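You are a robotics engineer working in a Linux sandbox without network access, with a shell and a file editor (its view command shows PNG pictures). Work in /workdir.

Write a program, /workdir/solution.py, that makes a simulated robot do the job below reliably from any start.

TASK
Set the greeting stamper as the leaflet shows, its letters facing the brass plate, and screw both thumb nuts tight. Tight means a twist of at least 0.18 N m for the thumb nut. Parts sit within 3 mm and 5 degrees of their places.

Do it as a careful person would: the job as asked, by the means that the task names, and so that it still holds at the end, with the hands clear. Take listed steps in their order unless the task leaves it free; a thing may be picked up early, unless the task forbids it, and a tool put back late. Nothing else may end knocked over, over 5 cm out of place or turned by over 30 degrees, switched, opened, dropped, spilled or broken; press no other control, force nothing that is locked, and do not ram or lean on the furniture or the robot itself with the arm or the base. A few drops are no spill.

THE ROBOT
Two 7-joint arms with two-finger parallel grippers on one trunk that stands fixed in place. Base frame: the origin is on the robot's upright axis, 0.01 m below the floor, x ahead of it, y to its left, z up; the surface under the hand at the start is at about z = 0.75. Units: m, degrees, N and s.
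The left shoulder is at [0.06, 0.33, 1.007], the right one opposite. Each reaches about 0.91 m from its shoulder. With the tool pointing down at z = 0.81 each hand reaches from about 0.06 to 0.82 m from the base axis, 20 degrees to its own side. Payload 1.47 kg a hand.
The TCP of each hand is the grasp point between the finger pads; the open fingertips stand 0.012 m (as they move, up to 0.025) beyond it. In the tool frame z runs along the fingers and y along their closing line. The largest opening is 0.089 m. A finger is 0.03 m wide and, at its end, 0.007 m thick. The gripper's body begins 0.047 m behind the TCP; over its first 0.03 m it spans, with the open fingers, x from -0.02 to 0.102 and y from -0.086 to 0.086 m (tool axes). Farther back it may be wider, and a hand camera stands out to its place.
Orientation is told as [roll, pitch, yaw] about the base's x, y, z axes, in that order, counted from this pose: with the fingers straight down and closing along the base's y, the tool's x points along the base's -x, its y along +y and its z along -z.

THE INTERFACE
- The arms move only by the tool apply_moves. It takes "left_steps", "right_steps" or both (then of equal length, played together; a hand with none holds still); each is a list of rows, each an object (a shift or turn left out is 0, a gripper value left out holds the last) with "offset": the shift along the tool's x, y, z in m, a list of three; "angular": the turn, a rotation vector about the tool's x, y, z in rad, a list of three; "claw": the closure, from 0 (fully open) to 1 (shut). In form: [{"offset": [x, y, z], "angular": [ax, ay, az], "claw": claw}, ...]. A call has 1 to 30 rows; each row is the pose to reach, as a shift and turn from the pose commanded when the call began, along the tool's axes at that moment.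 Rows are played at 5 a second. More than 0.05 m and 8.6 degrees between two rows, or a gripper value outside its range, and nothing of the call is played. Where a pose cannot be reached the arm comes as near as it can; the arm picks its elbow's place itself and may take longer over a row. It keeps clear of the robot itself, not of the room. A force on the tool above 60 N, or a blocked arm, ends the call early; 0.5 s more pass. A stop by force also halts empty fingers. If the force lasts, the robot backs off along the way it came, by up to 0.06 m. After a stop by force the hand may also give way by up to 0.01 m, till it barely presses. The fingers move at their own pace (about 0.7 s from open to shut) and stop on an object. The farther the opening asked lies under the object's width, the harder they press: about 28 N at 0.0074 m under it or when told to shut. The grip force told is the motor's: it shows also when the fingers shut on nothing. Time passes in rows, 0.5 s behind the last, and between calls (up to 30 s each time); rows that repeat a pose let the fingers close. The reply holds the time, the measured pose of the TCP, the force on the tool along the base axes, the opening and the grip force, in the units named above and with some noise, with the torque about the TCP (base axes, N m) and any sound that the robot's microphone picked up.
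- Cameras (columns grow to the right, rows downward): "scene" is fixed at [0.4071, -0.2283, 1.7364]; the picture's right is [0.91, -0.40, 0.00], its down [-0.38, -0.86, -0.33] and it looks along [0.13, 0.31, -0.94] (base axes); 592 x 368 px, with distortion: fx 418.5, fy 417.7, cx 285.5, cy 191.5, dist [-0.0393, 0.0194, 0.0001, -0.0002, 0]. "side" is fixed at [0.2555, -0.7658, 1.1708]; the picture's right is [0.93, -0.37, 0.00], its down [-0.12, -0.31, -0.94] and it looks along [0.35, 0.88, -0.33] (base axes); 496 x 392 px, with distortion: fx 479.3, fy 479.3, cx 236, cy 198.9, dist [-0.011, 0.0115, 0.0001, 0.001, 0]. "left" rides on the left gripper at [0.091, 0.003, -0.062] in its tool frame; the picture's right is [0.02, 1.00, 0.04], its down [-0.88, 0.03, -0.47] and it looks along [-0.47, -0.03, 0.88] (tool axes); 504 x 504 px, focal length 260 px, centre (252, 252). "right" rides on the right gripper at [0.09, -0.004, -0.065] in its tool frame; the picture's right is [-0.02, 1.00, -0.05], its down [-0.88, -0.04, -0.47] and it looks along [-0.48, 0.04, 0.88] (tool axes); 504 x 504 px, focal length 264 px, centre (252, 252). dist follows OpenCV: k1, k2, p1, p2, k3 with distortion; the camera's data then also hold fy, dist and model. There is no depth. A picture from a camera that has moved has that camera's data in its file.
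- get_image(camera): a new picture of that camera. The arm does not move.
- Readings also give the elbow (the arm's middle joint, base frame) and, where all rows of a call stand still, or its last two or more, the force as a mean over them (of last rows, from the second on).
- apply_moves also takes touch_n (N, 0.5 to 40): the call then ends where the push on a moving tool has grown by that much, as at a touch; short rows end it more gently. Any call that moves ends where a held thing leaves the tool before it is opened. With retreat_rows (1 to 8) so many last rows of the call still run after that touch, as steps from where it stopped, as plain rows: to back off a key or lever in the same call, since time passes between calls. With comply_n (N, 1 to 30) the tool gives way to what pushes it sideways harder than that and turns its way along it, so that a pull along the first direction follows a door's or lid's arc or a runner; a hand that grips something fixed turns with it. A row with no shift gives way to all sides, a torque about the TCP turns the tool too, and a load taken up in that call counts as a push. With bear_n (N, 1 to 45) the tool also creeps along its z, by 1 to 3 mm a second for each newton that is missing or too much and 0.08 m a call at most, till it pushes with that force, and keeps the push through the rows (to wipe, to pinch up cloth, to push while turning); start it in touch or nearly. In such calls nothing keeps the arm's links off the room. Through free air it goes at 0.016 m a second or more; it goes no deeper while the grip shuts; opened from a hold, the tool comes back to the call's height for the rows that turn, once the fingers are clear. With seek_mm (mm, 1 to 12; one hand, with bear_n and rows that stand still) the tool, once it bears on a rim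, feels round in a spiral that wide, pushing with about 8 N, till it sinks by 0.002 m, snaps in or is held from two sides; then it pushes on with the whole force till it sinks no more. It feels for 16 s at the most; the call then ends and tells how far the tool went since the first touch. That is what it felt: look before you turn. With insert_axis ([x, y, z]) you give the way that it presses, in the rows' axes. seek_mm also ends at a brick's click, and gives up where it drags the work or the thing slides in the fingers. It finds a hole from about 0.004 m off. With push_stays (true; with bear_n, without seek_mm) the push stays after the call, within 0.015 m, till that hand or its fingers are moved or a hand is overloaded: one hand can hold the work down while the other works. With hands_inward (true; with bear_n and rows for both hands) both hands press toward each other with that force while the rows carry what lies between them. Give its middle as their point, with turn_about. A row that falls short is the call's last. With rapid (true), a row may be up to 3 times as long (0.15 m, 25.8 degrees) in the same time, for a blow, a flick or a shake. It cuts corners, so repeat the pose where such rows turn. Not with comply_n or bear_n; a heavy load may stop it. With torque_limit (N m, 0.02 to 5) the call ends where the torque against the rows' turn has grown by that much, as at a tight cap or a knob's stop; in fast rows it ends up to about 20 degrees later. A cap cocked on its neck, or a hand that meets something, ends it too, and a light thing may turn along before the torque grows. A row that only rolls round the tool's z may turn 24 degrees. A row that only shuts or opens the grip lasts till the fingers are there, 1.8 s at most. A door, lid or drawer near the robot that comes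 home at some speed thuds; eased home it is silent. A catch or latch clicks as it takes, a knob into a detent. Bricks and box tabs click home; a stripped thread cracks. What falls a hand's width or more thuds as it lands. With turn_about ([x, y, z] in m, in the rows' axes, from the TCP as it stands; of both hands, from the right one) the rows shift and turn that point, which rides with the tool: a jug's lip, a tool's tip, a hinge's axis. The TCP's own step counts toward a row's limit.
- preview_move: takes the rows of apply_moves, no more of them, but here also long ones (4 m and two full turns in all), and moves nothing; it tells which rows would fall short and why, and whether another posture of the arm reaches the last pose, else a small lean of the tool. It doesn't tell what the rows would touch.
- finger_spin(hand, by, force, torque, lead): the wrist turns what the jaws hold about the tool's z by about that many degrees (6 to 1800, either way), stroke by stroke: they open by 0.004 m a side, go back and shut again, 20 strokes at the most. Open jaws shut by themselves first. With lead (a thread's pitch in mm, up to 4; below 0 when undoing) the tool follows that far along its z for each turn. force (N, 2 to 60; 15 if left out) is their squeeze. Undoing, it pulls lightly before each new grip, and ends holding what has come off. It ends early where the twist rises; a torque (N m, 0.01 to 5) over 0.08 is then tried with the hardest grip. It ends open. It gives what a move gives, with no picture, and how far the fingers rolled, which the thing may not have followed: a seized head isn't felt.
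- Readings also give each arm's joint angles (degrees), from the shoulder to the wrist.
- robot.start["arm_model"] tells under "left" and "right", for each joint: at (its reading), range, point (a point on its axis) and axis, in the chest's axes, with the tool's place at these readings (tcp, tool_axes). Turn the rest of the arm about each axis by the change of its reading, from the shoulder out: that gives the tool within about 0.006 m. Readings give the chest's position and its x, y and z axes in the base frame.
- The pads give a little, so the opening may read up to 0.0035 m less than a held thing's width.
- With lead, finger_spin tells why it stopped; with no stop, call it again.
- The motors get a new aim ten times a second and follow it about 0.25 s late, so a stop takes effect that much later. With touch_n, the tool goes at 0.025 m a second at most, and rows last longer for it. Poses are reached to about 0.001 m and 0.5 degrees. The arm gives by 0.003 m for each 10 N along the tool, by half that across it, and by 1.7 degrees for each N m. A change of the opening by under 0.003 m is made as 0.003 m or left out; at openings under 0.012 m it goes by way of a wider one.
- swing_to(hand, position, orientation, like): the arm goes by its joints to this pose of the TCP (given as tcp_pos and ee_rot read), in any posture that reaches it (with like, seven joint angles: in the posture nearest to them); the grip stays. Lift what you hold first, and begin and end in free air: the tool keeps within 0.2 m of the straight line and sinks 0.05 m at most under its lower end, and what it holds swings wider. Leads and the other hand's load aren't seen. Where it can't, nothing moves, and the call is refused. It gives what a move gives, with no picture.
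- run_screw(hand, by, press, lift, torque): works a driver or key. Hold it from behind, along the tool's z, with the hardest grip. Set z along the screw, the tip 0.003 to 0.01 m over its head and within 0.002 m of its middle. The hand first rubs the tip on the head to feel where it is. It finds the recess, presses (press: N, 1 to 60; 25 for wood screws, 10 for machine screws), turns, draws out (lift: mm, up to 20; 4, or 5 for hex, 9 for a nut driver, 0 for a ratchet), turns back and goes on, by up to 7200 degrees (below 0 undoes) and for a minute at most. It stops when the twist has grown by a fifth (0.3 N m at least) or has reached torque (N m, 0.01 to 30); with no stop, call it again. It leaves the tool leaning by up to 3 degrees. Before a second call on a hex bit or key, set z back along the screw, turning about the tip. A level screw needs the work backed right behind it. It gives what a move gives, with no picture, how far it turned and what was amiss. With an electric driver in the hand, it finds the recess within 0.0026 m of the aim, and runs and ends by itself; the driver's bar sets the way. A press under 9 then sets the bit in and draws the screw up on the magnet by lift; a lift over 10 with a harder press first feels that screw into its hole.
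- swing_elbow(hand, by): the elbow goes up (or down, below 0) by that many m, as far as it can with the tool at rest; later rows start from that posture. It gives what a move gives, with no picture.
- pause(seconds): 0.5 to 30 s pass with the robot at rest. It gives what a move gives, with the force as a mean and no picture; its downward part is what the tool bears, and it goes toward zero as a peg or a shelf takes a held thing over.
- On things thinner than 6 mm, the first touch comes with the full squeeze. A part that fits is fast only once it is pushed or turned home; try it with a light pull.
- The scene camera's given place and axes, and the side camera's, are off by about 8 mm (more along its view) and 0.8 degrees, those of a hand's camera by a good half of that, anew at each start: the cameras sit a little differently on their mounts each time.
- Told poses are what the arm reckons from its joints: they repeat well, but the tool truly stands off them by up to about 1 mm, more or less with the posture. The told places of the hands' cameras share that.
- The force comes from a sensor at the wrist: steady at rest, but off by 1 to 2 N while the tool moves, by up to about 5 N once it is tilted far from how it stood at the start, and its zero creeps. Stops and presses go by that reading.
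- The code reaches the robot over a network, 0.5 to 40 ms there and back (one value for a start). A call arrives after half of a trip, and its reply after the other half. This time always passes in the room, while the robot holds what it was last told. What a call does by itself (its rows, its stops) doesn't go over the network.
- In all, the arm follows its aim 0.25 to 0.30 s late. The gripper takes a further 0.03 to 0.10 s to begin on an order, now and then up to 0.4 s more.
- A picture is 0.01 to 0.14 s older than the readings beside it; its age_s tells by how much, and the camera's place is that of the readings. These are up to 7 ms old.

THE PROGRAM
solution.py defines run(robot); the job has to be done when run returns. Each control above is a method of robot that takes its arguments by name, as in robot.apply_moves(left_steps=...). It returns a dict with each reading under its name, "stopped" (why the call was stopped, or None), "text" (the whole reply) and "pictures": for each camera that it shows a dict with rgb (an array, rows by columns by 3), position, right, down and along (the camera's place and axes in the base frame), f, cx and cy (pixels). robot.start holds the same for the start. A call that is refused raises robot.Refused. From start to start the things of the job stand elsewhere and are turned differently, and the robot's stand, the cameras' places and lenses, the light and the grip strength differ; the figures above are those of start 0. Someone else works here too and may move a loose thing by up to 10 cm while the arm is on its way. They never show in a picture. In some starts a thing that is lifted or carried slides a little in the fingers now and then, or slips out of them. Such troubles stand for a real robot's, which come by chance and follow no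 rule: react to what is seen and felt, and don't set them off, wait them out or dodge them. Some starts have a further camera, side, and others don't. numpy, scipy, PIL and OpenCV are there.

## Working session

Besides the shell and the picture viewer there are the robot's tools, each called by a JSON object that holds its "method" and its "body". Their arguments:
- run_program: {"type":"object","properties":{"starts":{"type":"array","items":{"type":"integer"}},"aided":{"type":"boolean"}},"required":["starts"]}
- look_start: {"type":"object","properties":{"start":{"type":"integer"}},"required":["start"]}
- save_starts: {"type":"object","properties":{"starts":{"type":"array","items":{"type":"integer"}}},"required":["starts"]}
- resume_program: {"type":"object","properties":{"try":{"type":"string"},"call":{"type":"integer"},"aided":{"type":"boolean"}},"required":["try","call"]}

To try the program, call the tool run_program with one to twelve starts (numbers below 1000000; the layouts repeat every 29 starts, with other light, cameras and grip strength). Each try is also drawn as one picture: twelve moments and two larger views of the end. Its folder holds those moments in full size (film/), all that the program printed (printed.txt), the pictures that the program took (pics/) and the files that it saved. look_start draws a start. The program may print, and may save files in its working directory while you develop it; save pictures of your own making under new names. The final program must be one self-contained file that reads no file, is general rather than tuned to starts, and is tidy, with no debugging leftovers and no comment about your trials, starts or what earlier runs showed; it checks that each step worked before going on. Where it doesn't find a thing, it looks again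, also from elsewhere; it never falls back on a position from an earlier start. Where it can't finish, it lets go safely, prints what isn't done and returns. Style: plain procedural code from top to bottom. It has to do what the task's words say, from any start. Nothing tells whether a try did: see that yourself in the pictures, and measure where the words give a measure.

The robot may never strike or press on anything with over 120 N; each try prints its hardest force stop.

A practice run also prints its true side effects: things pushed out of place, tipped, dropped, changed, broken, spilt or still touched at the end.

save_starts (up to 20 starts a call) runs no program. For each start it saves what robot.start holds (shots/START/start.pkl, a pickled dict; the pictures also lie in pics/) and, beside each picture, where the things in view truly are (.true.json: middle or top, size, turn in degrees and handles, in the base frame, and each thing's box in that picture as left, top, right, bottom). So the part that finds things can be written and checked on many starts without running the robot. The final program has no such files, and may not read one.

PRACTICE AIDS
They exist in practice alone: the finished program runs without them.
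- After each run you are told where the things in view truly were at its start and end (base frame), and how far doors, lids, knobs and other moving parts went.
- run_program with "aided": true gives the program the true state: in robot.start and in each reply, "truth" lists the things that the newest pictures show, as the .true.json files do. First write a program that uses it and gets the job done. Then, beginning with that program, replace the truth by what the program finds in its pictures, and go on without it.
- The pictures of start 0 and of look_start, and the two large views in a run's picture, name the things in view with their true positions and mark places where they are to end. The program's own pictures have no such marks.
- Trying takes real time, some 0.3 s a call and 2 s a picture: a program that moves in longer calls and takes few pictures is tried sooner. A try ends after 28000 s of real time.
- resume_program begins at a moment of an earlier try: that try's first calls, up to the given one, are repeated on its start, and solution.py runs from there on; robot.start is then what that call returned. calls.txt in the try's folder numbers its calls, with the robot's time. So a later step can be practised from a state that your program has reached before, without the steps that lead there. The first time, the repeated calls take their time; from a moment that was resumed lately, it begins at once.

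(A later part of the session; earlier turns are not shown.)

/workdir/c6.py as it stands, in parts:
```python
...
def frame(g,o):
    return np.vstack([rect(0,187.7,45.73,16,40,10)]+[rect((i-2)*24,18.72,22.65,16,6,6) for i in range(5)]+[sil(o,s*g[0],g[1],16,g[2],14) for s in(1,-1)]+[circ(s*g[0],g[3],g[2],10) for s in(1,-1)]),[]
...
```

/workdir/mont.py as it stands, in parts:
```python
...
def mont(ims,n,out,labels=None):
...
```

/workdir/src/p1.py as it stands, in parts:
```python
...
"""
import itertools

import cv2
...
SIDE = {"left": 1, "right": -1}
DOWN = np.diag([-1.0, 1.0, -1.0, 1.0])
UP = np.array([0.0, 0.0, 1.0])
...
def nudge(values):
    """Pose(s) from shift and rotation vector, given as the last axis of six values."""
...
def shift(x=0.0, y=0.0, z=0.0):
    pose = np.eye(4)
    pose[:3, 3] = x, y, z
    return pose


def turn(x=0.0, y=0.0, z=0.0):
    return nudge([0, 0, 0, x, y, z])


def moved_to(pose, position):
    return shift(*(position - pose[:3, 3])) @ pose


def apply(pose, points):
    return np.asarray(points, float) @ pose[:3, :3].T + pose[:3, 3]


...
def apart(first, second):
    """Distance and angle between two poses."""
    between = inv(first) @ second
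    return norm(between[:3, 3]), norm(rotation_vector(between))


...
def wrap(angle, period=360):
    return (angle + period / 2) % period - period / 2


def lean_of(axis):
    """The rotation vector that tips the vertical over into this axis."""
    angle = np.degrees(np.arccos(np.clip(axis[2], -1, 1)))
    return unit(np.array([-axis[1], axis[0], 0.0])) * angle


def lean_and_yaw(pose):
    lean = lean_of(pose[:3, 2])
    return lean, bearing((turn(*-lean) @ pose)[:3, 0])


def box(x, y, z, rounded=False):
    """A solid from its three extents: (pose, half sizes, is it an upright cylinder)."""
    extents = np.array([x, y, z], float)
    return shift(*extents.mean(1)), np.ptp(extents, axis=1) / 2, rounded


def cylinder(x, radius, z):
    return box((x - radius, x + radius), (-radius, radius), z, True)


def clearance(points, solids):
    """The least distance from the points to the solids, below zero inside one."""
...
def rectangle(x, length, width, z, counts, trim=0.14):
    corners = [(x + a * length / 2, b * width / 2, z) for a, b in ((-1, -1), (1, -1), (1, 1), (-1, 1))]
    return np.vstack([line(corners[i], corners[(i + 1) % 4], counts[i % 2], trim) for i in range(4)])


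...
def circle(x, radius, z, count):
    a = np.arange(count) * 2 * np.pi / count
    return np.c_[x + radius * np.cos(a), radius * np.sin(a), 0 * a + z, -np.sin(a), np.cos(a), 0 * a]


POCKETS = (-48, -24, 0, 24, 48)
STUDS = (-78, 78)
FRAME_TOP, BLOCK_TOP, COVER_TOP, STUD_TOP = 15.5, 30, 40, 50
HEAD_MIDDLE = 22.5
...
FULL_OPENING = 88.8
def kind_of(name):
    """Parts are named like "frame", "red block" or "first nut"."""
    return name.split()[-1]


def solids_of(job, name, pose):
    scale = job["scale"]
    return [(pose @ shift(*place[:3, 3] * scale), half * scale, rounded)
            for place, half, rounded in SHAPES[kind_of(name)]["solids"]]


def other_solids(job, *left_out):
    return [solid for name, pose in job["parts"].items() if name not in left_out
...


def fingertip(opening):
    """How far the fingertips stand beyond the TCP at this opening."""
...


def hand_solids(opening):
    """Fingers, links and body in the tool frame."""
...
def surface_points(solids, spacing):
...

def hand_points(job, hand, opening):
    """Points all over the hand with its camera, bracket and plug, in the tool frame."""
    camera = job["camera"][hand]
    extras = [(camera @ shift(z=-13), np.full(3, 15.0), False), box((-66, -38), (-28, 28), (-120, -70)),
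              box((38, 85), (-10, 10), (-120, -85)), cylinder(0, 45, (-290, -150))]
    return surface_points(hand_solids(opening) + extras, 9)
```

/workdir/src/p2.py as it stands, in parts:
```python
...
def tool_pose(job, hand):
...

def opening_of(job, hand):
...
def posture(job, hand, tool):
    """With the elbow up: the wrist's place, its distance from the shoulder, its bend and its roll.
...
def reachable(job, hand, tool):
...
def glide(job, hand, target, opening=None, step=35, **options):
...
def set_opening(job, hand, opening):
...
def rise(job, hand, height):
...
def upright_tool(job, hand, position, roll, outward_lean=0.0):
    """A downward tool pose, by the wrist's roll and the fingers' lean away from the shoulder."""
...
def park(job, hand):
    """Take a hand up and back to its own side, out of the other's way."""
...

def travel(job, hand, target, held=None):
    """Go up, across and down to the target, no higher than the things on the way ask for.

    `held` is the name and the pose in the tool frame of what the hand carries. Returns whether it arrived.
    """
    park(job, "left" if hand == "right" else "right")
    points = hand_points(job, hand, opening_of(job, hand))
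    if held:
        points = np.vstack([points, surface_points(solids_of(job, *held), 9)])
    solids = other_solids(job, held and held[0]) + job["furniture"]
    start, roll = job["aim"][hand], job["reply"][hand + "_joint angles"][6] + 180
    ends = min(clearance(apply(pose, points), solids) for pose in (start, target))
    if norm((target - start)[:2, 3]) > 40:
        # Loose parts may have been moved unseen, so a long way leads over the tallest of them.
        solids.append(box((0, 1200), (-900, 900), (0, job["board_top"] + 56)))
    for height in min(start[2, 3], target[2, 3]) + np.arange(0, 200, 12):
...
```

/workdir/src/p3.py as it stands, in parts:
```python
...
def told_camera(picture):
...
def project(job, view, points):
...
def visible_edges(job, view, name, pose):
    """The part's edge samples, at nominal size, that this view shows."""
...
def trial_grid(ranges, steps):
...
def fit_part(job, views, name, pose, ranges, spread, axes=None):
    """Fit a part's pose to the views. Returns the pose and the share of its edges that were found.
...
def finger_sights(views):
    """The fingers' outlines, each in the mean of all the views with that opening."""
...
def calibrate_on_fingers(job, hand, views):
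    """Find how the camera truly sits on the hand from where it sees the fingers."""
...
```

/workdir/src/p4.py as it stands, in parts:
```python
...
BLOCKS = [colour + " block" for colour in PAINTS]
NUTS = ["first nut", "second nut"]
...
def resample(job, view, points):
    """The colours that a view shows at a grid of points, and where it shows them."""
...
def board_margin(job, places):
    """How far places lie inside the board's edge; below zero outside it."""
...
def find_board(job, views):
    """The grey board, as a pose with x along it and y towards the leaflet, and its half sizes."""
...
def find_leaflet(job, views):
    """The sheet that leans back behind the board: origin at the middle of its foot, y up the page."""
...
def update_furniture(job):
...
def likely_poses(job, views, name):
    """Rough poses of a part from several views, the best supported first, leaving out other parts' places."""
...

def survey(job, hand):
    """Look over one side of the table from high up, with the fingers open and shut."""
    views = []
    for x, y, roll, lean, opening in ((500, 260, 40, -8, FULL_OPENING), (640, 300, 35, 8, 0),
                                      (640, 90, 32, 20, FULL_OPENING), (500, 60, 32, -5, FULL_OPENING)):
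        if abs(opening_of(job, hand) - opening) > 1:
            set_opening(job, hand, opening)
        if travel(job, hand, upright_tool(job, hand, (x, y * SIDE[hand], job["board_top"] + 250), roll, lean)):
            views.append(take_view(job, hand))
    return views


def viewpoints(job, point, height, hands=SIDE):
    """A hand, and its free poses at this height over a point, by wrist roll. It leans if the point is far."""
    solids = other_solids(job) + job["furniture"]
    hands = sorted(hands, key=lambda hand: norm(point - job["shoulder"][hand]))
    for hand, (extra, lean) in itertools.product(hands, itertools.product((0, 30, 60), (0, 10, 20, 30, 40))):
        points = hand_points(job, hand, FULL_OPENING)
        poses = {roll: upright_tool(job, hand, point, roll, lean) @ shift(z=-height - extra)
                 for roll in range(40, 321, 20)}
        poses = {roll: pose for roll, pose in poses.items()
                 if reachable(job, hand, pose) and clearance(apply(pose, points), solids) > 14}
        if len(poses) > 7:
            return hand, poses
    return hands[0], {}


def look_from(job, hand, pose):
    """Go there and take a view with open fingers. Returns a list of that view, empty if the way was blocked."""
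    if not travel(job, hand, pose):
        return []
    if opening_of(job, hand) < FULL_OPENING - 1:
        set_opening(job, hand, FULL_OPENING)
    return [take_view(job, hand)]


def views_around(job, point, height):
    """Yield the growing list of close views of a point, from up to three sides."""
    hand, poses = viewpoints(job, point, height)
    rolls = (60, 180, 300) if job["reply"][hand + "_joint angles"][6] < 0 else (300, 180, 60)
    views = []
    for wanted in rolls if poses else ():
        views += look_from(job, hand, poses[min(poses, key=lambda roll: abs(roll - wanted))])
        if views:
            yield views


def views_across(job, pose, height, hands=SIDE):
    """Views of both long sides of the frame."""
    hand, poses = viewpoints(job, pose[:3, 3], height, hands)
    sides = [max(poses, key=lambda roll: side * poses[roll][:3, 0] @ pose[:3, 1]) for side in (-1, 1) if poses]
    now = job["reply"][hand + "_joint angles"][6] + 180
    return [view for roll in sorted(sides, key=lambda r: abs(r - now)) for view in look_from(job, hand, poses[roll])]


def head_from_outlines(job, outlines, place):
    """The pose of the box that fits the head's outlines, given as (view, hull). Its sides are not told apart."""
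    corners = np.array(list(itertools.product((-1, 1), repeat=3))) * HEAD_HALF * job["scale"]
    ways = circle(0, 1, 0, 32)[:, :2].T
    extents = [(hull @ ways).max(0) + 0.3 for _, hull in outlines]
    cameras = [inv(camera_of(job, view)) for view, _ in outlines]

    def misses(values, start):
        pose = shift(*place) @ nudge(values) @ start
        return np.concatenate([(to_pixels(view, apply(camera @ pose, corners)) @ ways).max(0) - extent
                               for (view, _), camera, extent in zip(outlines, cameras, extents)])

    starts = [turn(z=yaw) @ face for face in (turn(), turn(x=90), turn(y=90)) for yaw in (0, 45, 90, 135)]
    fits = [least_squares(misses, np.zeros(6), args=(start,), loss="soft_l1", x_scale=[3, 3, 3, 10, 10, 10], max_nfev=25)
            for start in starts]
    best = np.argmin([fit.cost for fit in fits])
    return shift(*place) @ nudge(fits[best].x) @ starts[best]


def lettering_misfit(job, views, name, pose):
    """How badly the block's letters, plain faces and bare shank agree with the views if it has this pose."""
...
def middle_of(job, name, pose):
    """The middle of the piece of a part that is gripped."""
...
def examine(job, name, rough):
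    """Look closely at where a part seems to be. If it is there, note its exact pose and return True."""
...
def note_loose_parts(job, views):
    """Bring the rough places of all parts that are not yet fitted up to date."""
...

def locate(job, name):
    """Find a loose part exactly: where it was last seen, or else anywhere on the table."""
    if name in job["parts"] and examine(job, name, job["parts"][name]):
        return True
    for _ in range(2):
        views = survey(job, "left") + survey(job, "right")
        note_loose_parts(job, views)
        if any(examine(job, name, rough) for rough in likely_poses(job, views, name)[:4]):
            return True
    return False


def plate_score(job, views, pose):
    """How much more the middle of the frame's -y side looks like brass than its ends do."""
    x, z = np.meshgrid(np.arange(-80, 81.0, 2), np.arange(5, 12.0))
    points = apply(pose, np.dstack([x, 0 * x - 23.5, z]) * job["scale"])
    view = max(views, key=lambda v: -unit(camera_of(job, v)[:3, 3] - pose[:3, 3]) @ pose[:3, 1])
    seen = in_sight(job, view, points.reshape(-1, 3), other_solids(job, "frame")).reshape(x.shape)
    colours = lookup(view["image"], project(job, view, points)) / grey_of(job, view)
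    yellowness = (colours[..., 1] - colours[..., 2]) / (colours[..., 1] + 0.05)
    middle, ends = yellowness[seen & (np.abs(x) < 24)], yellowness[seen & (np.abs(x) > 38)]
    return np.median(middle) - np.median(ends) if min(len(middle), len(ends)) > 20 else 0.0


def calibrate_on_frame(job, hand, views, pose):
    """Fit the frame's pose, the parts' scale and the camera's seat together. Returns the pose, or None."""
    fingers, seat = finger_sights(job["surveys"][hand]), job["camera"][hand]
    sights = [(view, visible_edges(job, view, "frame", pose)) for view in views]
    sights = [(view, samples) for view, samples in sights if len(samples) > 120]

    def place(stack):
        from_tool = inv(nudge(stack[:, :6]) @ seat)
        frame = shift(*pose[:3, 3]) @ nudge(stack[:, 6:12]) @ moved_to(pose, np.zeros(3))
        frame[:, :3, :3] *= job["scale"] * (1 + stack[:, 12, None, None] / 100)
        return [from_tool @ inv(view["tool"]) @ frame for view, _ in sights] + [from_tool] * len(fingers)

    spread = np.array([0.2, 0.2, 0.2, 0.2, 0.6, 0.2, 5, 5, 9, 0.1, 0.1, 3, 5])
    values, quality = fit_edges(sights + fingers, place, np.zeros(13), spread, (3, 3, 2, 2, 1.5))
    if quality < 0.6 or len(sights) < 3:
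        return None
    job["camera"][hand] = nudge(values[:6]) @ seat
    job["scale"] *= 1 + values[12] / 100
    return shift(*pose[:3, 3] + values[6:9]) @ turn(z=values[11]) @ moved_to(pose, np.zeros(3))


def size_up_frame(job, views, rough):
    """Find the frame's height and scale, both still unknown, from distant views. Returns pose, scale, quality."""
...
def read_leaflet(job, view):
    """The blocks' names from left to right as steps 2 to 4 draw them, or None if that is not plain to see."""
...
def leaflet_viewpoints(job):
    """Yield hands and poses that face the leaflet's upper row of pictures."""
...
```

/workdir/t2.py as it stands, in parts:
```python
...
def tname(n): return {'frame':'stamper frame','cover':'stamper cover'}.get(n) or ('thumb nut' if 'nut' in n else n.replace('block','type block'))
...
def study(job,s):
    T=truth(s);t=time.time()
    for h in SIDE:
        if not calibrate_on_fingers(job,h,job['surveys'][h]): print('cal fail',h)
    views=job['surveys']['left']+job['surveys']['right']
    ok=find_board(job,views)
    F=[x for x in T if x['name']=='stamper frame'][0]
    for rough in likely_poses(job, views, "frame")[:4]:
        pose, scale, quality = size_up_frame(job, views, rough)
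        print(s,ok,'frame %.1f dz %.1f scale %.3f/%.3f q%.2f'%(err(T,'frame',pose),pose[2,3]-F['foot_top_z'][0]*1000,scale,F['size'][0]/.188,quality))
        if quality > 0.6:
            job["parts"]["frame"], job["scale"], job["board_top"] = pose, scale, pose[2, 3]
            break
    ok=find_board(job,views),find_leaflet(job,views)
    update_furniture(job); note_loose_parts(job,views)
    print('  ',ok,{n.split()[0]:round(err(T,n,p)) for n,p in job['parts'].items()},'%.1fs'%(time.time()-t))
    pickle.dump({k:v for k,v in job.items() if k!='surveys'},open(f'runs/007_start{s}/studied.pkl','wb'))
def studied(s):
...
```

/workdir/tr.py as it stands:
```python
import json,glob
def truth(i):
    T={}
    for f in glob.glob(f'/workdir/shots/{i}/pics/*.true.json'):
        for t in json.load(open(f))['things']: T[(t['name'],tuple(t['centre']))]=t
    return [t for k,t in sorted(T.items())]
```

```bash
cd /workdir && python - <<'EOF'
s=open('src/p1.py').read()
s=s.replace("import itertools\n","import functools\nimport itertools\n")
old=s[s.index("def hand_points(job, hand, opening):"):]
new='''@functools.cache
def gripper_points(opening):
    plug, bracket = box((-66, -38), (-28, 28), (-120, -70)), box((38, 85), (-10, 10), (-120, -85))
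    return surface_points(hand_solids(opening) + [plug, bracket, cylinder(0, 45, (-290, -150))], 9)


CAMERA_POINTS = surface_points([box((-15, 15), (-15, 15), (-28, 2))], 9)


def hand_points(job, hand, opening):
    """Points all over the hand and its camera, in the tool frame."""
    return np.vstack([gripper_points(round(opening)), apply(job["camera"][hand], CAMERA_POINTS)])


'''
s=s.replace(old,new)
open('src/p1.py','w').write(s)

s=open('src/p4.py').read()
old=s[s.index("def survey(job, hand):"):s.index("def viewpoints(")]
new='''def look_from(job, hand, pose):
    """Go there and take a view. Returns a list of that view, empty if the way was blocked."""
    return [take_view(job, hand)] if travel(job, hand, pose) else []


def survey(job, hand):
    """Look over one side of the table from high up."""
    stations = ((500, 260, 40, -8), (640, 300, 35, 8), (640, 90, 32, 20), (500, 60, 32, -5))
    return [view for x, y, roll, lean in stations for view in
            look_from(job, hand, upright_tool(job, hand, (x, y * SIDE[hand], job["board_top"] + 250), roll, lean))]


'''
s=s.replace(old,new)
old=s[s.index('def look_from(job, hand, pose):\n    """Go there and take a view with open'):s.index("def views_around(")]
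s=s.replace(old,'')
s=s.replace('''def views_around(job, point, height):
    """Yield the growing list of close views of a point, from up to three sides."""
    hand, poses = viewpoints(job, point, height)''','''def views_around(job, point, height, hands=SIDE):
    """Yield the growing list of close views of a point, from up to three sides."""
    hand, poses = viewpoints(job, point, height, hands)''')
old=s[s.index("def views_across("):s.index("def head_from_outlines(")]
new='''def view_facing(job, point, direction, height, hands=SIDE):
    """A list of one view of a point, with the camera standing off in this direction."""
    hand, poses = viewpoints(job, point, height, hands)
    return look_from(job, hand, max(poses.values(), key=lambda pose: pose[:3, 0] @ direction)) if poses else []


'''
s=s.replace(old,new)
old=s[s.index("def locate(job, name):"):s.index("def plate_score(")]
new='''def locate(job, name):
    """Find a loose part exactly: where it was last seen, else round about there, else anywhere on the table."""
    if name in job["parts"]:
        last = job["parts"][name]
        if examine(job, name, last):
            return True
        views = next(views_around(job, np.r_[last[:2, 3], job["board_top"]], 190), [])
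        if any(examine(job, name, rough) for rough in likely_poses(job, views, name)[:1]):
            return True
    for _ in range(2):
        views = survey(job, "left") + survey(job, "right")
        if any(examine(job, name, rough) for rough in likely_poses(job, views, name)[:4]):
            return True
    return False


'''
s=s.replace(old,new)
s=s.replace('''finger_sights(job["surveys"][hand]), job["camera"][hand]''','''job["finger_sights"][hand], job["camera"][hand]''')
open('src/p4.py','w').write(s)

s=open('src/p3.py').read()
s=s.replace('''    if quality > 0.6:
        job["camera"][hand] = nudge(values) @ told
''','''    if quality > 0.6:
        job["camera"][hand], job["finger_sights"][hand] = nudge(values) @ told, sights
''')
open('src/p3.py','w').write(s)

s=open('src/p2.py').read()
s=s.replace('''def travel(job, hand, target, held=None):
    """Go up, across and down to the target, no higher than the things on the way ask for.

    `held` is the name and the pose in the tool frame of what the hand carries. Returns whether it arrived.
    """
    park(job, "left" if hand == "right" else "right")
    points = hand_points(job, hand, opening_of(job, hand))
''','''def travel(job, hand, target):
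    """Go up, across and down to the target, no higher than the things on the way ask for. True if it arrived."""
    park(job, "left" if hand == "right" else "right")
    points, held = hand_points(job, hand, opening_of(job, hand)), job["held"].get(hand)
''')
open('src/p2.py','w').write(s)
EOF
cat > src/p5.py <<'EOF'
# ---------------------------------------------------------------- choosing grasps
# A grip is the tool's pose in the part's frame. job["held"][hand] is the part's name and its pose in the tool frame.

APPROACH = 45
FINGER_GAP = 6


def grips_for(job, name):
    """The ways to hold a part, as (awkwardness, grip, width), the plainest first."""
    kind, scale = kind_of(name), job["scale"]
    all_round, leans = range(0, 360, 15), (0, 10, -10, 20, -20, 30, -30, 40, -40)
    centres, yaws, pitches, offsets, depth = {
        "block": ([(0, 0, HEAD_MIDDLE)], (0, 90, 180, 270), np.arange(-180, 180, 7.5), (0, 6, -6, 9, -9), 5),
        "nut": ([(0, 0, 8.2)], all_round, leans, (0, 6, -6, 10, -10), 4.5),
        "cover": ([(0, 0, 45)], all_round, leans, (0,), 10),
        "frame": ([(x, 0, 40) for x in STUDS], all_round, leans, (0,), 9)}[kind]
    grips = []
    for centre, yaw, pitch in itertools.product(centres, yaws, pitches):
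        width = scale * {"block": 22 if yaw % 180 else 28, "nut": 26, "cover": 30, "frame": 6}[kind]
        aimed = shift(*np.array(centre) * scale) @ turn(z=yaw) @ turn(y=pitch) @ DOWN
        skew = 0.2 * abs(wrap(yaw, 180)) * (kind == "cover")
        grips += [(abs(pitch) + 1.5 * abs(offset) + skew, aimed @ shift(offset, 0, depth * scale - fingertip(width)), width)
                  for offset in offsets]
    return sorted(grips, key=lambda grip: grip[0])


def room_for(job, hand, tool, width, solids):
    """The hand's clearance when it takes or lets go of something at this tool pose; zero if it can't be there."""
    if tool[2, 2] > -0.48 or not reachable(job, hand, tool):
        return 0.0
    shut, spread = (hand_points(job, hand, opening) for opening in (width, width + 2 * FINGER_GAP))
    room = clearance(apply(tool, shut), solids)
    if room > 1.5:
        room = min(room, clearance(apply(tool, np.vstack([spread, spread - 22 * UP])), solids))
    return room if room > 1.5 else 0.0


def seats_for(job, name, seat):
    """The poses, alike by the part's symmetry, at which it enters a seat given in the frame's own axes."""
    yaws = {"nut": range(0, 360, 30), "cover": (0, 180)}.get(kind_of(name), (0,))
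    return [job["parts"]["frame"] @ seat @ turn(z=yaw) for yaw in yaws]


def best_entry(job, hand, name, seat, grip, width):
    """The seat's pose that suits this grip best and what it costs, or None if the grip can't seat the part."""
    lean = norm(lean_of(-grip[:3, 2]))
    if lean > {"nut": 4, "cover": 32, "block": 24}[kind_of(name)] or (name in NUTS and norm(grip[:2, 3]) > 2):
        return None
    solids = other_solids(job, name) + job["furniture"]
    for pose in sorted(seats_for(job, name, seat), key=lambda pose: abs(posture(job, hand, pose @ grip)[3] - 180)):
        room = room_for(job, hand, pose @ grip, width, solids)
        if room:
            return pose, 12 / room + 0.1 * max(posture(job, hand, pose @ grip)[1] - 560, 0)
    return None


def free_grips(job, name, pose, grips):
    """Yield those of the grips with which a hand can take the part from this pose, as (cost, hand, grip, width)."""
    solids = other_solids(job, name) + job["furniture"]
    for (cost, grip, width), hand in itertools.product(grips, SIDE):
        room = room_for(job, hand, pose @ grip, width, solids)
        if room:
            beside = clearance(apply(pose @ grip, gripper_points(round(width + 2 * FINGER_GAP))), other_solids(job, name))
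            stretch = max(posture(job, hand, pose @ grip)[1] - 560, 0)
            yield cost + 12 / room + 60 / beside + 0.1 * stretch, hand, grip, width


def nearer_hand(job, point):
    return min(SIDE, key=lambda hand: norm(point - job["shoulder"][hand]))


def free_spots(job, name, seat):
    """Places on the board to set a part down, handy for the hand that will seat it, as (cost, place)."""
    board, half = job["board"]
    target = apply(job["parts"]["frame"], seat[:3, 3])
    shoulder, solids = job["shoulder"][nearer_hand(job, target)], other_solids(job, name)
    places = apply(board, trial_grid((*(half - 30), 0), (20, 20, 1)) + UP * job["board_top"])
    spots = [(max(norm((place - shoulder)[:2]), 580) + 0.1 * norm(place - target), place)
             for place in places if clearance(place[None], solids) >= 40]
    return sorted(spots, key=lambda spot: spot[0])


def best_stop(job, hand, name, grip, width, spots):
    """Where and how to set down a part held like this, upright if possible, as (cost, pose); or None."""
    others = other_solids(job, name)
    outline = surface_points(solids_of(job, name, np.eye(4)), 9)
    faces = [turn()] + [turn(x=90), turn(x=-90), turn(y=90), turn(y=-90)] * (name in BLOCKS)
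    for face in faces:
        if (face @ grip)[2, 2] > -0.48:
            continue
        resting = shift(z=-apply(face, outline)[:, 2].min()) @ face
        if apply(resting @ grip, hand_points(job, hand, width))[:, 2].min() < 1.6:
            continue
        for cost, place in spots:
            choices = []
            for yaw in range(0, 360, 15) if norm((place - job["shoulder"][hand])[:2]) < 850 else ():
                pose = shift(*place) @ turn(z=yaw) @ resting
                if reachable(job, hand, pose @ grip) and board_margin(job, apply(pose, outline)).min() > 8:
                    choices.append((abs(posture(job, hand, pose @ grip)[3] - 90), yaw, pose))
            for _, _, pose in sorted(choices):
                if (clearance(apply(pose, outline), others) > 28 and room_for(job, hand, pose @ grip, width, others) > 10
                        and room_for(job, hand, pose @ grip, width, job["furniture"])):
                    return cost + 500 * (1 - face[2, 2]), pose
    return None


def choose_grip(job, name, seat):
    """A hand, grip and width that take the part straight to its seat or else to a better place; or None."""
    options = sorted(free_grips(job, name, job["parts"][name], grips_for(job, name)), key=lambda option: option[0])
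    plans = []
    for cost, hand, grip, width in options:
        if plans and cost > min(plan[0] for plan in plans):
            break
        entry = best_entry(job, hand, name, seat, grip, width)
        if entry:
            plans.append((cost + entry[1], hand, grip, width))
    if not plans:
        spots = free_spots(job, name, seat)
        for cost, hand, grip, width in options:
            stop = best_stop(job, hand, name, grip, width, spots)
            if stop:
                plans.append((cost + stop[0], hand, grip, width))
                if stop[1][2, 2] > 0.9 and len(plans) >= 6:
                    break
    return min(plans, key=lambda plan: plan[0])[1:] if plans else None


# ---------------------------------------------------------------- handling the parts

def creep(job, hand, target, step):
    """Move slowly until the target or a touch. Returns how far short of the target the tool stopped."""
    before = np.array(job["reply"][hand + "_force"])
    for _ in range(3):
        stopped = glide(job, hand, target, step=step, touch_n=4)
        if not stopped or norm(job["reply"][hand + "_force"] - before) > 2:
            break
    return apart(tool_pose(job, hand), target)[0]


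def let_go(job, hand):
    """Open the fingers a little, draw them back along their length and open them fully."""
    set_opening(job, hand, opening_of(job, hand) + 2 * FINGER_GAP)
    if hand in job["held"]:
        name, in_hand = job["held"].pop(hand)
        job["parts"][name] = tool_pose(job, hand) @ in_hand
    glide(job, hand, job["aim"][hand] @ shift(z=-30), step=6)
    rise(job, hand, max(job["board_top"] + 125 - job["aim"][hand][2, 3], 10))
    set_opening(job, hand, FULL_OPENING)


def pick(job, hand, name, grip, width):
    """Look at the part once more from close by, then go down and grip it. True if the fingers hold it."""
    pose = job["parts"][name]
    views = look_from(job, hand, pose @ grip @ shift(z=-APPROACH))
    yaw_range = 0 if name in NUTS else 3
    if views:
        pose, quality = fit_part(job, views, name, pose, (3, 3, 0, 0, 0, yaw_range), (3, 3, 0.3, 0, 0, yaw_range))
    if not views or quality < 0.5:
        return False
    job["parts"][name] = pose
    set_opening(job, hand, width + 2 * FINGER_GAP)
    glide(job, hand, pose @ grip @ shift(z=-25), step=8)
    if creep(job, hand, pose @ grip, 2.5) > 2.5:
        glide(job, hand, job["aim"][hand] @ shift(z=-APPROACH), step=10)
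        set_opening(job, hand, FULL_OPENING)
        return False
    if not -5 < set_opening(job, hand, max(width - 12, 0)) - width < 2:
        set_opening(job, hand, width + FINGER_GAP)
        let_go(job, hand)
        return False
    in_hand = inv(tool_pose(job, hand)) @ pose
    centring = shift(y=-apply(in_hand, grip[:3, 3])[1])
    job["held"][hand], job["grip_width"] = (name, moved_to(inv(grip), (centring @ in_hand)[:3, 3])), width
    return True


def still_held(job, hand):
    return opening_of(job, hand) > job["grip_width"] - 7


def check_hold(job, hand, view):
    """Measure how the part sits in the fingers, where it can slide and swivel. False if it isn't seen there."""
    name, in_hand = job["held"][hand]
    axes = view["tool"] @ shift(*middle_of(job, name, in_hand))
    swivel = 3 * (name == "cover")
    fits = [fit_part(job, [view], name, view["tool"] @ in_hand, ranges, spread, axes) for ranges, spread in
            (((0, 0, 0, 0, 0, 0), (0.5, 0.1, 0.15, 0.3, 0.5, swivel + 0.3)),
             ((7, 0, 9, 0, 24, swivel), (9, 0.1, 9, swivel + 0.3, 20, swivel + 0.3)))]
    pose, quality = fits[int(fits[1][1] > fits[0][1] + 0.12)]
    if quality > 0.45:
        job["held"][hand], job["parts"][name] = (name, inv(view["tool"]) @ pose), pose
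    return quality > 0.45 and still_held(job, hand)


def set_frame(job, pose):
    job["parts"]["frame"] = pose
    job["parts"].update({name: pose @ seat for name, seat in job["fitted"].items()})


def refit_frame(job, views, reach=4):
    """Update the frame's pose from new views. False if it isn't near where it was."""
    pose, quality = fit_part(job, views, "frame", job["parts"]["frame"], (reach, reach, 0, 0, 0, reach * 0.7),
                             (10, 10, 1, 0, 0, 10))
    if quality > 0.45:
        set_frame(job, pose)
    return quality > 0.45


def set_aside(job, hand, seat):
    """Set the held part down on a free spot from which it can be taken anew."""
    name, in_hand = job["held"][hand]
    stop = best_stop(job, hand, name, inv(in_hand), job["grip_width"], free_spots(job, name, seat))
    if stop and still_held(job, hand):
        tool = stop[1] @ inv(in_hand)
        if travel(job, hand, shift(z=60) @ tool) and creep(job, hand, shift(z=8) @ tool, 5) < 2:
            creep(job, hand, shift(z=-3) @ tool, 1)
    let_go(job, hand)


def line_up(job, hand, seat, height):
    """Hover with the held part over its seat and look at both. Returns the tool pose that seats it, or None."""
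    name = job["held"][hand][0]
    for looked in (False, True):
        grip = inv(job["held"][hand][1])
        entry = best_entry(job, hand, name, seat, grip, job["grip_width"])
        if entry is None or looked:
            return entry and entry[0] @ grip
        hover = shift(z=height) @ entry[0] @ grip
        if norm((hover - job["aim"][hand])[:2, 3]) < 10:
            glide(job, hand, moved_to(hover, np.r_[hover[:2, 3], job["aim"][hand][2, 3]]))
            arrived = not glide(job, hand, hover, step=8)
        else:
            arrived = travel(job, hand, hover)
        view = take_view(job, hand)
        if not (check_hold(job, hand, view) and arrived and refit_frame(job, [view])):
            return None


def insert(job, hand, seat, depth):
    """Lower the held part this deep into its seat, trying again where it lands on the rim. True if it is home."""
    high = job["board_top"] + 70 - apply(job["parts"]["frame"], seat[:3, 3])[2]
    if line_up(job, hand, seat, max(high, depth + 20)) is None:
        return False
    for x, y in ((0, 0), (0, 0), (1, 0), (-1, 0), (0, 1), (0, -1)):
        tool = line_up(job, hand, seat, depth + 5)
        if tool is None:
            return False
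        tool = tool @ shift(x, y)
        glide(job, hand, shift(z=depth + 3) @ tool, step=1)
        creep(job, hand, shift(z=-2.5) @ tool, 1.2)
        if tool_pose(job, hand)[2, 3] - tool[2, 3] < 2 and still_held(job, hand):
            return True
        rise(job, hand, tool[2, 3] + depth + 5 - job["aim"][hand][2, 3])
    return False


def is_seated(job, hand, name, seat):
    """Look from the plate's side whether the part sits in its seat, and a block with its letter to the front."""
    pose = job["parts"][name]
    views = view_facing(job, middle_of(job, name, pose), -job["parts"]["frame"][:3, 1], 75, [hand])
    if not views or not refit_frame(job, views):
        return False
    wanted = min(seats_for(job, name, seat), key=lambda other: apart(other, pose)[1])
    pose, quality = fit_part(job, views, name, wanted, (0,) * 6, (1, 0.3, 2, 1, 1, 1))
    distance, angle = apart(pose, wanted)
    faces_front = name not in BLOCKS or (lettering_misfit(job, views, name, pose)
                                         < lettering_misfit(job, views, name, pose @ turn(z=180)))
    return quality > 0.45 and distance < 2 and angle < 4 and faces_front


EOF
cat > src/p6.py <<'EOF'
# ---------------------------------------------------------------- the job

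def begin(robot):
    start = robot.start
    job = {"robot": robot, "reply": start, "scale": 1.0, "board_top": 750.0, "parts": {}, "fitted": {}, "held": {},
           "grey": {hand: np.full(3, 115.0) for hand in SIDE}, "finger_sights": {}, "told_camera": {}, "shoulder": {}}
    job["aim"] = {hand: tool_pose(job, hand) for hand in SIDE}
    for hand in SIDE:
        picture = robot.get_image(camera=hand)["pictures"][hand]
        job["told_camera"][hand] = inv(job["aim"][hand]) @ told_camera(picture)
        job["shoulder"][hand] = 1000 * (np.array(start["chest position"]) + start["arm_model"][hand]["point"][0])
    job["camera"] = dict(job["told_camera"])
    update_furniture(job)
    return job


def study_table(job):
    """Calibrate the cameras and find the board, the frame, the leaflet and, roughly, the loose parts."""
    views = []
    for hand in SIDE:
        park(job, hand)
        seen = survey(job, hand)
        set_opening(job, hand, 0)
        shut = take_view(job, hand)
        set_opening(job, hand, FULL_OPENING)
        if not calibrate_on_fingers(job, hand, seen + [shut]):
            return False
        views += seen
    if not find_board(job, views):
        return False
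    job["parts"], job["scale"] = {}, 1.0
    for rough in likely_poses(job, views, "frame")[:4]:
        pose, scale, quality = size_up_frame(job, views, rough)
        if quality > 0.6:
            job["parts"]["frame"], job["scale"], job["board_top"] = pose, scale, pose[2, 3]
            break
    if "frame" not in job["parts"] or not find_board(job, views) or not find_leaflet(job, views):
        return False
    update_furniture(job)
    note_loose_parts(job, views)
    return True


def study_frame(job):
    """Look all round the frame with each hand that reaches it, to refine the cameras' seats and the parts' scale."""
    middle = middle_of(job, "frame", job["parts"]["frame"])
    pose = None
    for hand in sorted(SIDE, key=lambda hand: hand == nearer_hand(job, middle)):
        for views in views_around(job, middle, 100, [hand]):
            pose = calibrate_on_frame(job, hand, views, job["parts"]["frame"]) if len(views) == 3 else None
    if pose is not None:
        job["parts"]["frame"], job["board_top"] = pose, pose[2, 3]
        update_furniture(job)
    return pose is not None


def find_plate(job):
    """Tell on which long side of the frame the brass plate is, and turn the frame's axes to match."""
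    pose = job["parts"]["frame"]
    views = [view for side in (-1, 1) for view in view_facing(job, pose[:3, 3], side * pose[:3, 1], 85)]
    if len(views) < 2 or not refit_frame(job, views):
        return False
    poses = [job["parts"]["frame"] @ turn(z=yaw) for yaw in (0, 180)]
    scores = [plate_score(job, views, pose) for pose in poses]
    set_frame(job, poses[np.argmax(scores)])
    return np.ptp(scores) > 0.08


def read_order(job):
    for hand, pose in leaflet_viewpoints(job):
        for view in look_from(job, hand, pose):
            order = read_leaflet(job, view)
            if order:
                return order
    return None


def fit_in(job, name, seat):
    """Bring a block or the cover to its seat, regrasping on the way as need be. True once it is seen there."""
    depth = job["scale"] * (STUD_TOP - BLOCK_TOP if name == "cover" else FRAME_TOP)
    for attempt in range(10):
        if (attempt or name not in job["parts"]) and not locate(job, name):
            return False
        plan = choose_grip(job, name, seat)
        if plan is None or not pick(job, plan[0], name, *plan[1:]):
            continue
        hand = plan[0]
        if not insert(job, hand, seat, depth):
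            set_aside(job, hand, seat)
            continue
        let_go(job, hand)
        if is_seated(job, hand, name, seat):
            job["fitted"][name] = seat
            set_frame(job, job["parts"]["frame"])
            return True
    return False


EOF
cat > src/dev.py <<'EOF'
# ---- dev hooks
import pickle,time,base64,zlib
np.set_printoptions(precision=2,suppress=True,linewidth=200)
DEV={'depth':0,'pics':0}
def brief(x):
    if isinstance(x,dict): return 'view%d'%x.get('n',-1) if 'image' in x else ''
    if isinstance(x,np.ndarray) and x.shape==(4,4):
        if x[2,2]<-0.3: l,y=lean_and_yaw(x@DOWN); t='v'
        else: l,y=lean_and_yaw(x); t='^'
        return '<%.1f %.1f %.1f %s%.1f,%.1f y%.1f>'%(*x[:3,3],t,l[0],l[1],y)
    if isinstance(x,(list,tuple)): return '('+' '.join(brief(y) for y in x[:7])+')'
    if isinstance(x,(float,np.floating)): return '%.2f'%x
    return str(x)[:90]
def traced(name,nargs):
    f=globals()[name]
    def g(*a,**k):
        DEV['depth']+=1;t=time.process_time()
        try: r=f(*a,**k)
        finally: DEV['depth']-=1
        job=a[0]
        print('%4.0f'%job['reply'].get('clock',0)+' '*(1+DEV['depth'])+name,' '.join(brief(x) for x in a[1:1+nargs]),'->',brief(r),'[%.0fs]'%(time.process_time()-t) if time.process_time()-t>2 else '',EXTRA.get(name,lambda *a:'')(*a),flush=True)
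        return r
    globals()[name]=g
EXTRA={'creep':lambda job,hand,*a:brief(tool_pose(job,hand))+str(job['reply'][hand+'_force']),
 'check_hold':lambda job,hand,*a:brief(job['held'][hand][1])+' w%.1f'%opening_of(job,hand),
 'pick':lambda job,hand,*a:brief(job['held'].get(hand))+' w%.1f'%opening_of(job,hand),
 'examine':lambda job,name,*a:brief(job['parts'].get(name)),
 'calibrate_on_frame':lambda job,*a:'%.4f'%job['scale']}
for n_,k_ in dict(study_table=0,calibrate_on_frame=1,find_plate=0,plate_score=0,read_order=0,examine=2,locate=1,choose_grip=1,pick=2,creep=2,check_hold=0,fit_part=2,set_aside=1,insert=1,is_seated=2,fit_in=1).items():
    if n_ in globals(): traced(n_,k_)
_tv=take_view
def take_view(job,hand):
    v=_tv(job,hand);DEV['pics']+=1;v['n']=DEV['pics'];DEV.setdefault('views',[]).append({k:x for k,x in v.items() if k!='image'});return v
_play=play
def play(job,hand,poses,opening=None,**o):
    r=_play(job,hand,poses,opening,**o)
    if r and 'as much as was asked' not in r: print('   STOP',hand,r[:150],brief(poses[-1]),brief(tool_pose(job,hand)),job['reply'][hand+'_joint angles'])
    for k in job['reply']:
        if 'sound' in k or 'heard' in k: print('   SOUND',job['reply'][k])
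    return r
def checkpoint(job,tag):
    J={k:v for k,v in job.items() if k not in('robot','finger_sights')};J['reply']={k:v for k,v in J['reply'].items() if k!='pictures'};J['views']=DEV.get('views')
    pickle.dump(J,open(tag+'.pkl','wb'));print('CHECKPOINT',tag,job['reply'].get('clock'))
def restore(robot,blob):
    job=pickle.loads(zlib.decompress(base64.b64decode(blob)));job['robot']=robot;job['reply']=robot.pause(seconds=0.5);return job
EOF
cat > src/x2.py <<'EOF'
def run(robot):
    job=begin(robot)
    try:
        assert study_table(job) and study_frame(job) and find_plate(job)
        order=read_order(job)
        for name in sorted(BLOCKS+NUTS+['cover'],key=lambda n:job['parts'][n][1,3]): locate(job,name)
        checkpoint(job,'located')
        for name,x in zip(order,POCKETS):
            assert fit_in(job,name,shift(x*job['scale']))
        checkpoint(job,'blocks')
        assert fit_in(job,'cover',shift(z=BLOCK_TOP*job['scale']))
    finally:
        checkpoint(job,'end')
EOF
cat src/p[1-6].py src/dev.py src/x2.py > solution.py; python -c "import solution"
cat > t4.py <<'EOF'
exec(''.join(open(f'src/{i}.py').read() for i in 'p1 p2 p3 p4 p5 p6'.split()))
import t2,sys,time
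from tr import truth
exec(open('src/dev.py').read().split('def traced')[0])
for s in map(int,sys.argv[1:]):
    job=t2.studied(s);job['held']={}
    T=truth(s)
    for n in BLOCKS:
        x=[x for x in T if x['name']==t2.tname(n)][0]
        job['parts'][n]=shift(x['centre'][0]*1000,x['centre'][1]*1000,job['board_top'])@turn(z=x['yaw'])
    for n,seat in list(zip(BLOCKS,[shift(x*job['scale']) for x in POCKETS]))+[('cover',shift(z=30*job['scale']))]+[(n,shift(x*job['scale'],0,50*job['scale'])) for n,x in zip(NUTS,STUDS)]:
        for k in range(4):
            t=time.time();p=choose_grip(job,n,seat)
            e=p and best_entry(job,p[0],n,seat,*p[1:])
            print(s,n,brief(job['parts'][n]),brief(p),'direct' if e else '','%.1fs'%(time.time()-t))
            if e or not p: break
            job['parts'][n]=best_stop(job,p[0],n,p[1],p[2],free_spots(job,n,seat))[1]
        job['fitted'][n]=seat;set_frame(job,job['parts']['frame'])
EOF
python t4.py 7 27
```

```text
7 red block <512.0 -239.0 753.5 ^-0.0,0.0 y-118.0> (right <0.0 0.0 42.8 v-0.0,0.0 y0.0> 29.25) direct 1.0s
7 orange block <498.0 -317.0 753.5 ^-0.0,0.0 y125.0> (right <6.0 0.0 42.8 v-0.0,0.0 y0.0> 29.25) direct 1.0s
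7 green block <676.0 62.0 753.5 ^-0.0,0.0 y-153.0> (left <0.0 0.0 42.8 v-0.0,0.0 y0.0> 29.25)  1.1s
7 green block <592.2 -124.2 753.5 ^-0.0,0.0 y45.0> (right <6.0 -0.0 42.8 v-0.0,0.0 y180.0> 29.25) direct 1.7s
7 blue block <495.0 -163.0 753.5 ^-0.0,0.0 y81.0> (right <6.0 0.0 42.8 v-0.0,0.0 y0.0> 29.25) direct 2.4s
7 purple block <582.0 62.0 753.5 ^-0.0,0.0 y144.0> (right <6.0 0.0 42.8 v-0.0,0.0 y0.0> 29.25) direct 1.6s
7 cover <762.0 -140.0 753.5 ^-0.0,0.0 y90.0> (right <-2.3 0.6 60.7 v-2.6,-9.7 y165.0> 31.34) direct 0.4s
7 first nut <666.0 -274.0 753.5 ^-0.0,0.0 y0.0> (right <0.0 0.0 28.5 v-0.0,0.0 y90.0> 27.16) direct 2.4s
7 second nut <702.0 -468.0 753.5 ^-0.0,0.0 y0.0> (right <0.0 0.0 28.5 v-0.0,0.0 y45.0> 27.16) direct 1.2s
27 red block <432.0 -14.0 752.1 ^-0.0,0.0 y-28.0> (left <0.0 0.0 41.2 v-0.0,0.0 y180.0> 26.43) direct 1.2s
27 orange block <537.0 -102.0 752.1 ^-0.0,0.0 y-7.0> (left <6.0 0.0 41.2 v-0.0,0.0 y0.0> 26.43) direct 1.7s
27 green block <697.0 294.0 752.1 ^-0.0,0.0 y135.0> (left <6.0 0.0 41.2 v-0.0,0.0 y0.0> 26.43) direct 0.9s
27 blue block <741.0 246.0 752.1 ^-0.0,0.0 y147.0> (left <6.0 0.0 41.2 v-0.0,0.0 y0.0> 26.43) direct 0.8s
27 purple block <643.0 76.0 752.1 ^-0.0,0.0 y-132.0> (left <6.0 0.0 41.2 v-0.0,0.0 y0.0> 26.43) direct 1.4s
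27 cover <818.0 52.0 752.1 ^-0.0,0.0 y45.0> (left <-5.3 5.3 55.6 v-21.2,-21.2 y135.0> 28.32) direct 0.2s
27 first nut <820.0 -148.0 752.1 ^-0.0,0.0 y0.0> (right <2.3 0.6 30.4 v5.2,-19.3 y-165.0> 24.55)  0.5s
27 first nut <582.1 -90.5 752.1 ^-0.0,0.0 y75.0> (right <0.0 0.0 28.2 v-0.0,0.0 y-105.0> 24.55) direct 4.5s
27 second nut <716.0 -262.0 752.1 ^-0.0,0.0 y0.0> (right <0.0 0.0 28.2 v-0.0,0.0 y45.0> 24.55)  1.6s
27 second nut <624.7 96.8 752.1 ^-0.0,0.0 y-105.0> (left <0.0 0.0 28.2 v-0.0,0.0 y-105.0> 24.55) direct 3.6s
```

{"method": "run_program", "body": {"starts": [7]}}

```text
start 7: the program crashed; ended at 236 s after 122 calls; force stops 0; side effects: none; picture: runs/008_start7/film.png
truly, at the start (base frame, m): stamper frame middle [0.673, -0.124, 0.779], turned 87.0 degrees; red type block middle [0.512, -0.239, 0.769], turned -118.0 degrees; purple type block middle [0.582, 0.062, 0.769], turned 144.0 degrees; blue type block middle [0.495, -0.163, 0.764], turned 81.0 degrees; orange type block middle [0.498, -0.317, 0.769], turned 125.0 degrees; green type block middle [0.676, 0.062, 0.769], turned -153.0 degrees; stamper cover middle [0.768, -0.14, 0.783], turned -92.0 degrees; thumb nut middle [0.669, -0.277, 0.76], turned 121.0 degrees; thumb nut middle [0.705, -0.472, 0.76], turned -112.0 degrees; stamper parts board middle [0.67, -0.198, 0.75], turned -100.0 degrees
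truly, at the end (base frame, m): stamper frame middle [0.673, -0.124, 0.779], turned 87.0 degrees; red type block middle [0.512, -0.239, 0.769], turned -118.0 degrees; purple type block middle [0.582, 0.062, 0.769], turned 144.0 degrees; blue type block middle [0.495, -0.163, 0.764], turned 81.0 degrees; orange type block middle [0.498, -0.317, 0.769], turned 125.0 degrees; green type block middle [0.676, 0.062, 0.769], turned -153.0 degrees; stamper cover middle [0.768, -0.14, 0.783], turned -92.0 degrees; thumb nut middle [0.669, -0.277, 0.76], turned 121.0 degrees; thumb nut middle [0.705, -0.472, 0.76], turned -112.0 degrees; stamper parts board middle [0.67, -0.198, 0.75], turned -100.0 degrees; painted t-shirt middle [0.73, 0.371, 0.779], its own corners (two of the hem, then the upper outer ends) [[0.809, 0.361, 0.749], [0.736, 0.366, 0.749], [0.7, 0.476, 0.749], [0.77, 0.285, 0.749]], the middle of its top edge [0.652, 0.408, 0.753], 20% lying open
0.0 y0.0> 0.85)  
 146  examine second nut <704.0 -470.0 753.4 ^-0.0,0.0 y0.0> -> True  <705.2 -471.5 752.8 ^-0.0,-0.0 y0.0>
 146 locate second nut -> True  
 158   fit_part (view22 view23) orange block -> (<498.4 -317.2 753.1 ^-0.9,-1.1 y125.5> 0.87)  
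 158  examine orange block <497.8 -321.9 753.4 ^-0.0,0.0 y0.0> -> True  <497.9 -316.8 753.1 ^0.0,0.0 y125.5>
 158 locate orange block -> True  
 164   fit_part (view24) first nut -> (<669.3 -277.1 752.2 ^0.0,-0.0 y0.0> 0.91)  
 169   fit_part (view24 view25) first nut -> (<669.0 -276.8 752.7 ^0.0,-0.0 y0.0> 0.90)  
 169  examine first nut <668.0 -276.0 753.4 ^-0.0,0.0 y0.0> -> True  <669.0 -276.8 752.7 ^0.0,-0.0 y0.0>
 169 locate first nut -> True  
 181   fit_part (view26 view27) red block -> (<511.8 -238.2 752.7 ^0.0,-1.1 y-118.3> 0.84)  
 181  examine red block <513.0 -243.1 753.4 ^-0.0,0.0 y0.0> -> True  <511.4 -238.2 752.7 ^-0.0,0.0 y-118.3>
 181 locate red block -> True  
 192   fit_part (view28 view29) blue block -> (<489.4 -186.3 765.4 ^-78.9,20.4 y76.5> 0.31)  
 198   fit_part (view28 view29 view30) blue block -> (<495.5 -162.9 747.3 ^-0.2,-1.4 y81.7> 0.92)  
 198  examine blue block <494.6 -164.0 753.4 ^-0.0,0.0 y0.0> -> True  <494.9 -162.8 747.3 ^-0.0,-0.0 y81.7>
 198 locate blue block -> True  
 203   fit_part (view31) cover -> (<767.1 -139.1 752.8 ^0.0,0.0 y88.2> 0.94)  
 208   fit_part (view31 view32) cover -> (<767.6 -139.1 752.2 ^0.0,-0.0 y88.3> 0.95)  
 208  examine cover <762.0 -140.0 753.4 ^-0.0,0.0 y90.0> -> True  <767.6 -139.1 752.2 ^0.0,-0.0 y88.3>
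 208 locate cover -> True  
 224   fit_part (view33 view34) green block -> (<677.0 61.5 752.8 ^-0.2,-1.0 y-153.2> 0.90)  
 224  examine green block <678.9 60.5 753.4 ^-0.0,0.0 y0.0> -> True  <676.5 61.6 752.8 ^-0.0,-0.0 y-153.2>
 224 locate green block -> True  
 236   fit_part (view35 view36) purple block -> (<582.7 61.8 753.0 ^0.5,-0.1 y143.5> 0.88)  
 236  examine purple block <585.1 64.2 753.4 ^-0.0,0.0 y0.0> -> True  <582.7 61.6 753.0 ^0.0,-0.0 y143.5>
 236 locate purple block -> True  
CHECKPOINT located 236.0
CHECKPOINT end 236.0
Traceback (most recent call last):
  File "solution.py", line 1497, in run
    for name,x in zip(order,POCKETS):
                  ~~~^^^^^^^^^^^^^^^
TypeError: 'NoneType' object is not iterable
```

```bash
cd /workdir; head -14 runs/008_start7/printed.txt; ls runs/008_start7/pics | head -50 | grep png | tr '\n' ' '; python -c "
from mont import mont
import glob
from PIL import Image
f=sorted(glob.glob('runs/008_start7/pics/*.png'))
print(len(f))
"; cat mont.py
```

```text
  55 study_table  -> True [17s] 
  93 calibrate_on_frame left -> <673.4 -123.7 753.4 ^0.0,-0.0 y87.2>  1.0481
 118 calibrate_on_frame right -> <672.6 -123.2 752.7 ^0.0,-0.0 y87.3>  1.0449
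 130  fit_part (view17 view18) frame -> (<672.7 -123.3 752.9 ^0.0,-0.0 y87.3> 0.96)  
 130  plate_score  -> 0.35  
 130  plate_score  -> 0.03  
 130 find_plate  -> True  
 135 read_order  -> None  
 140   fit_part (view20) second nut -> (<705.4 -471.9 752.1 ^-0.0,-0.0 y0.0> 0.94)  
 146   fit_part (view20 view21) second nut -> (<705.2 -471.5 752.8 ^-0.0,-0.0 y0.0> 0.85)  
 146  examine second nut <704.0 -470.0 753.4 ^-0.0,0.0 y0.0> -> True  <705.2 -471.5 752.8 ^-0.0,-0.0 y0.0>
 146 locate second nut -> True  
 158   fit_part (view22 view23) orange block -> (<498.4 -317.2 753.1 ^-0.9,-1.1 y125.5> 0.87)  
 158  examine orange block <497.8 -321.9 753.4 ^-0.0,0.0 y0.0> -> True  <497.9 -316.8 753.1 ^0.0,0.0 y125.5>
000_left.png 000_right.png 000_scene.png 000_side.png 001_left.png 002_right.png 010_left.png 013_left.png 017_left.png 020_left.png 024_left.png 030_right.png 034_right.png 037_right.png 041_right.png 044_right.png 052_left.png 056_left.png 060_left.png 068_right.png 072_right.png 075_right.png 079_right.png 083_right.png 086_right.png 42
import cv2,numpy as np
def mont(ims,n,out,labels=None):
    h=max(i.shape[0] for i in ims);w=max(i.shape[1] for i in ims)
    r=(len(ims)+n-1)//n
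    M=np.zeros((r*h,n*w,3),np.uint8)
    for k,i in enumerate(ims):
        M[k//n*h:k//n*h+i.shape[0],k%n*w:k%n*w+i.shape[1]]=i
        if labels: cv2.putText(M,str(labels[k]),(k%n*w+3,k//n*h+14),0,0.5,(0,255,255),1)
    cv2.imwrite(out,M)
```

```bash
cd /workdir && cat > off.py <<'EOF'
"""offline helpers: job,views = load('runs/008_start7')"""
exec(''.join(open(f'/workdir/src/p{i}.py').read() for i in range(1,7)))
exec(open('/workdir/src/dev.py').read().split('def traced')[0])
import glob,os,sys
from PIL import Image
from mont import mont
def load(d,tag='end'):
    job=pickle.load(open(f'{d}/{tag}.pkl','rb'))
    V=pickle.load(open(f'{d}/end.pkl','rb'))['views']
    f=[x for x in glob.glob(d+'/pics/*.png') if not os.path.basename(x).startswith('000')]
    f=sorted(f,key=lambda x:int(os.path.basename(x).split('_')[0]))[2:]
    class L:
        def __getitem__(s,n):
            v=V[n-1]
            if 'image' not in v: v['rgb']=np.array(Image.open(f[n-1]).convert('RGB'));v['image']=cv2.GaussianBlur(v['rgb'].astype('f4'),(0,0),0.7);v['file']=f[n-1]
            return v
        def __len__(s): return len(V)
    return job,L()
def overlay(job,view,items,centre=None,half=60,zoom=3):
    """items: (name,pose)"""
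    c=project(job,view,np.array([middle_of(job,*items[0]) if centre is None else centre]))[0]
    M=np.array([[zoom,0,zoom*(half-c[0])],[0,zoom,zoom*(half-c[1])]],float)
    im=cv2.warpAffine(view['rgb'][...,::-1].copy(),M,(int(2*half*zoom),)*2,flags=cv2.INTER_CUBIC)
    for (n,p),col in zip(items,[(0,255,0),(255,0,255),(0,255,255),(255,255,0)]):
        e=visible_edges(job,view,n,p)
        if len(e):
            for q in project(job,view,apply(p,e[:,:3]*job['scale']))@M[:,:2].T+M[:,2]: cv2.circle(im,tuple(int(round(x*8)) for x in q),6,col,-1,cv2.LINE_AA,3)
    return im
EOF
python - <<'EOF'
from off import *
job,V=load('runs/008_start7')
v=V[19]
x, y = np.meshgrid(np.arange(-210, 210.0), np.arange(315, 0.0,-1))
colours, seen = resample(job, v, apply(job["leaflet"], np.dstack([x, y, 0 * x])))
c=colours[...,::-1].astype('u1').copy();c[~seen]//=2
cv2.rectangle(c,(110,315-250),(410,315-178),(0,255,0))
mont([v['rgb'][...,::-1],c],2,'v/a.png')
print(list(map(brief,leaflet_viewpoints(job))))
EOF
```

```text
['(right <812.1 -274.4 1123.6 v0.8,-32.0 y-33.5>)']
```

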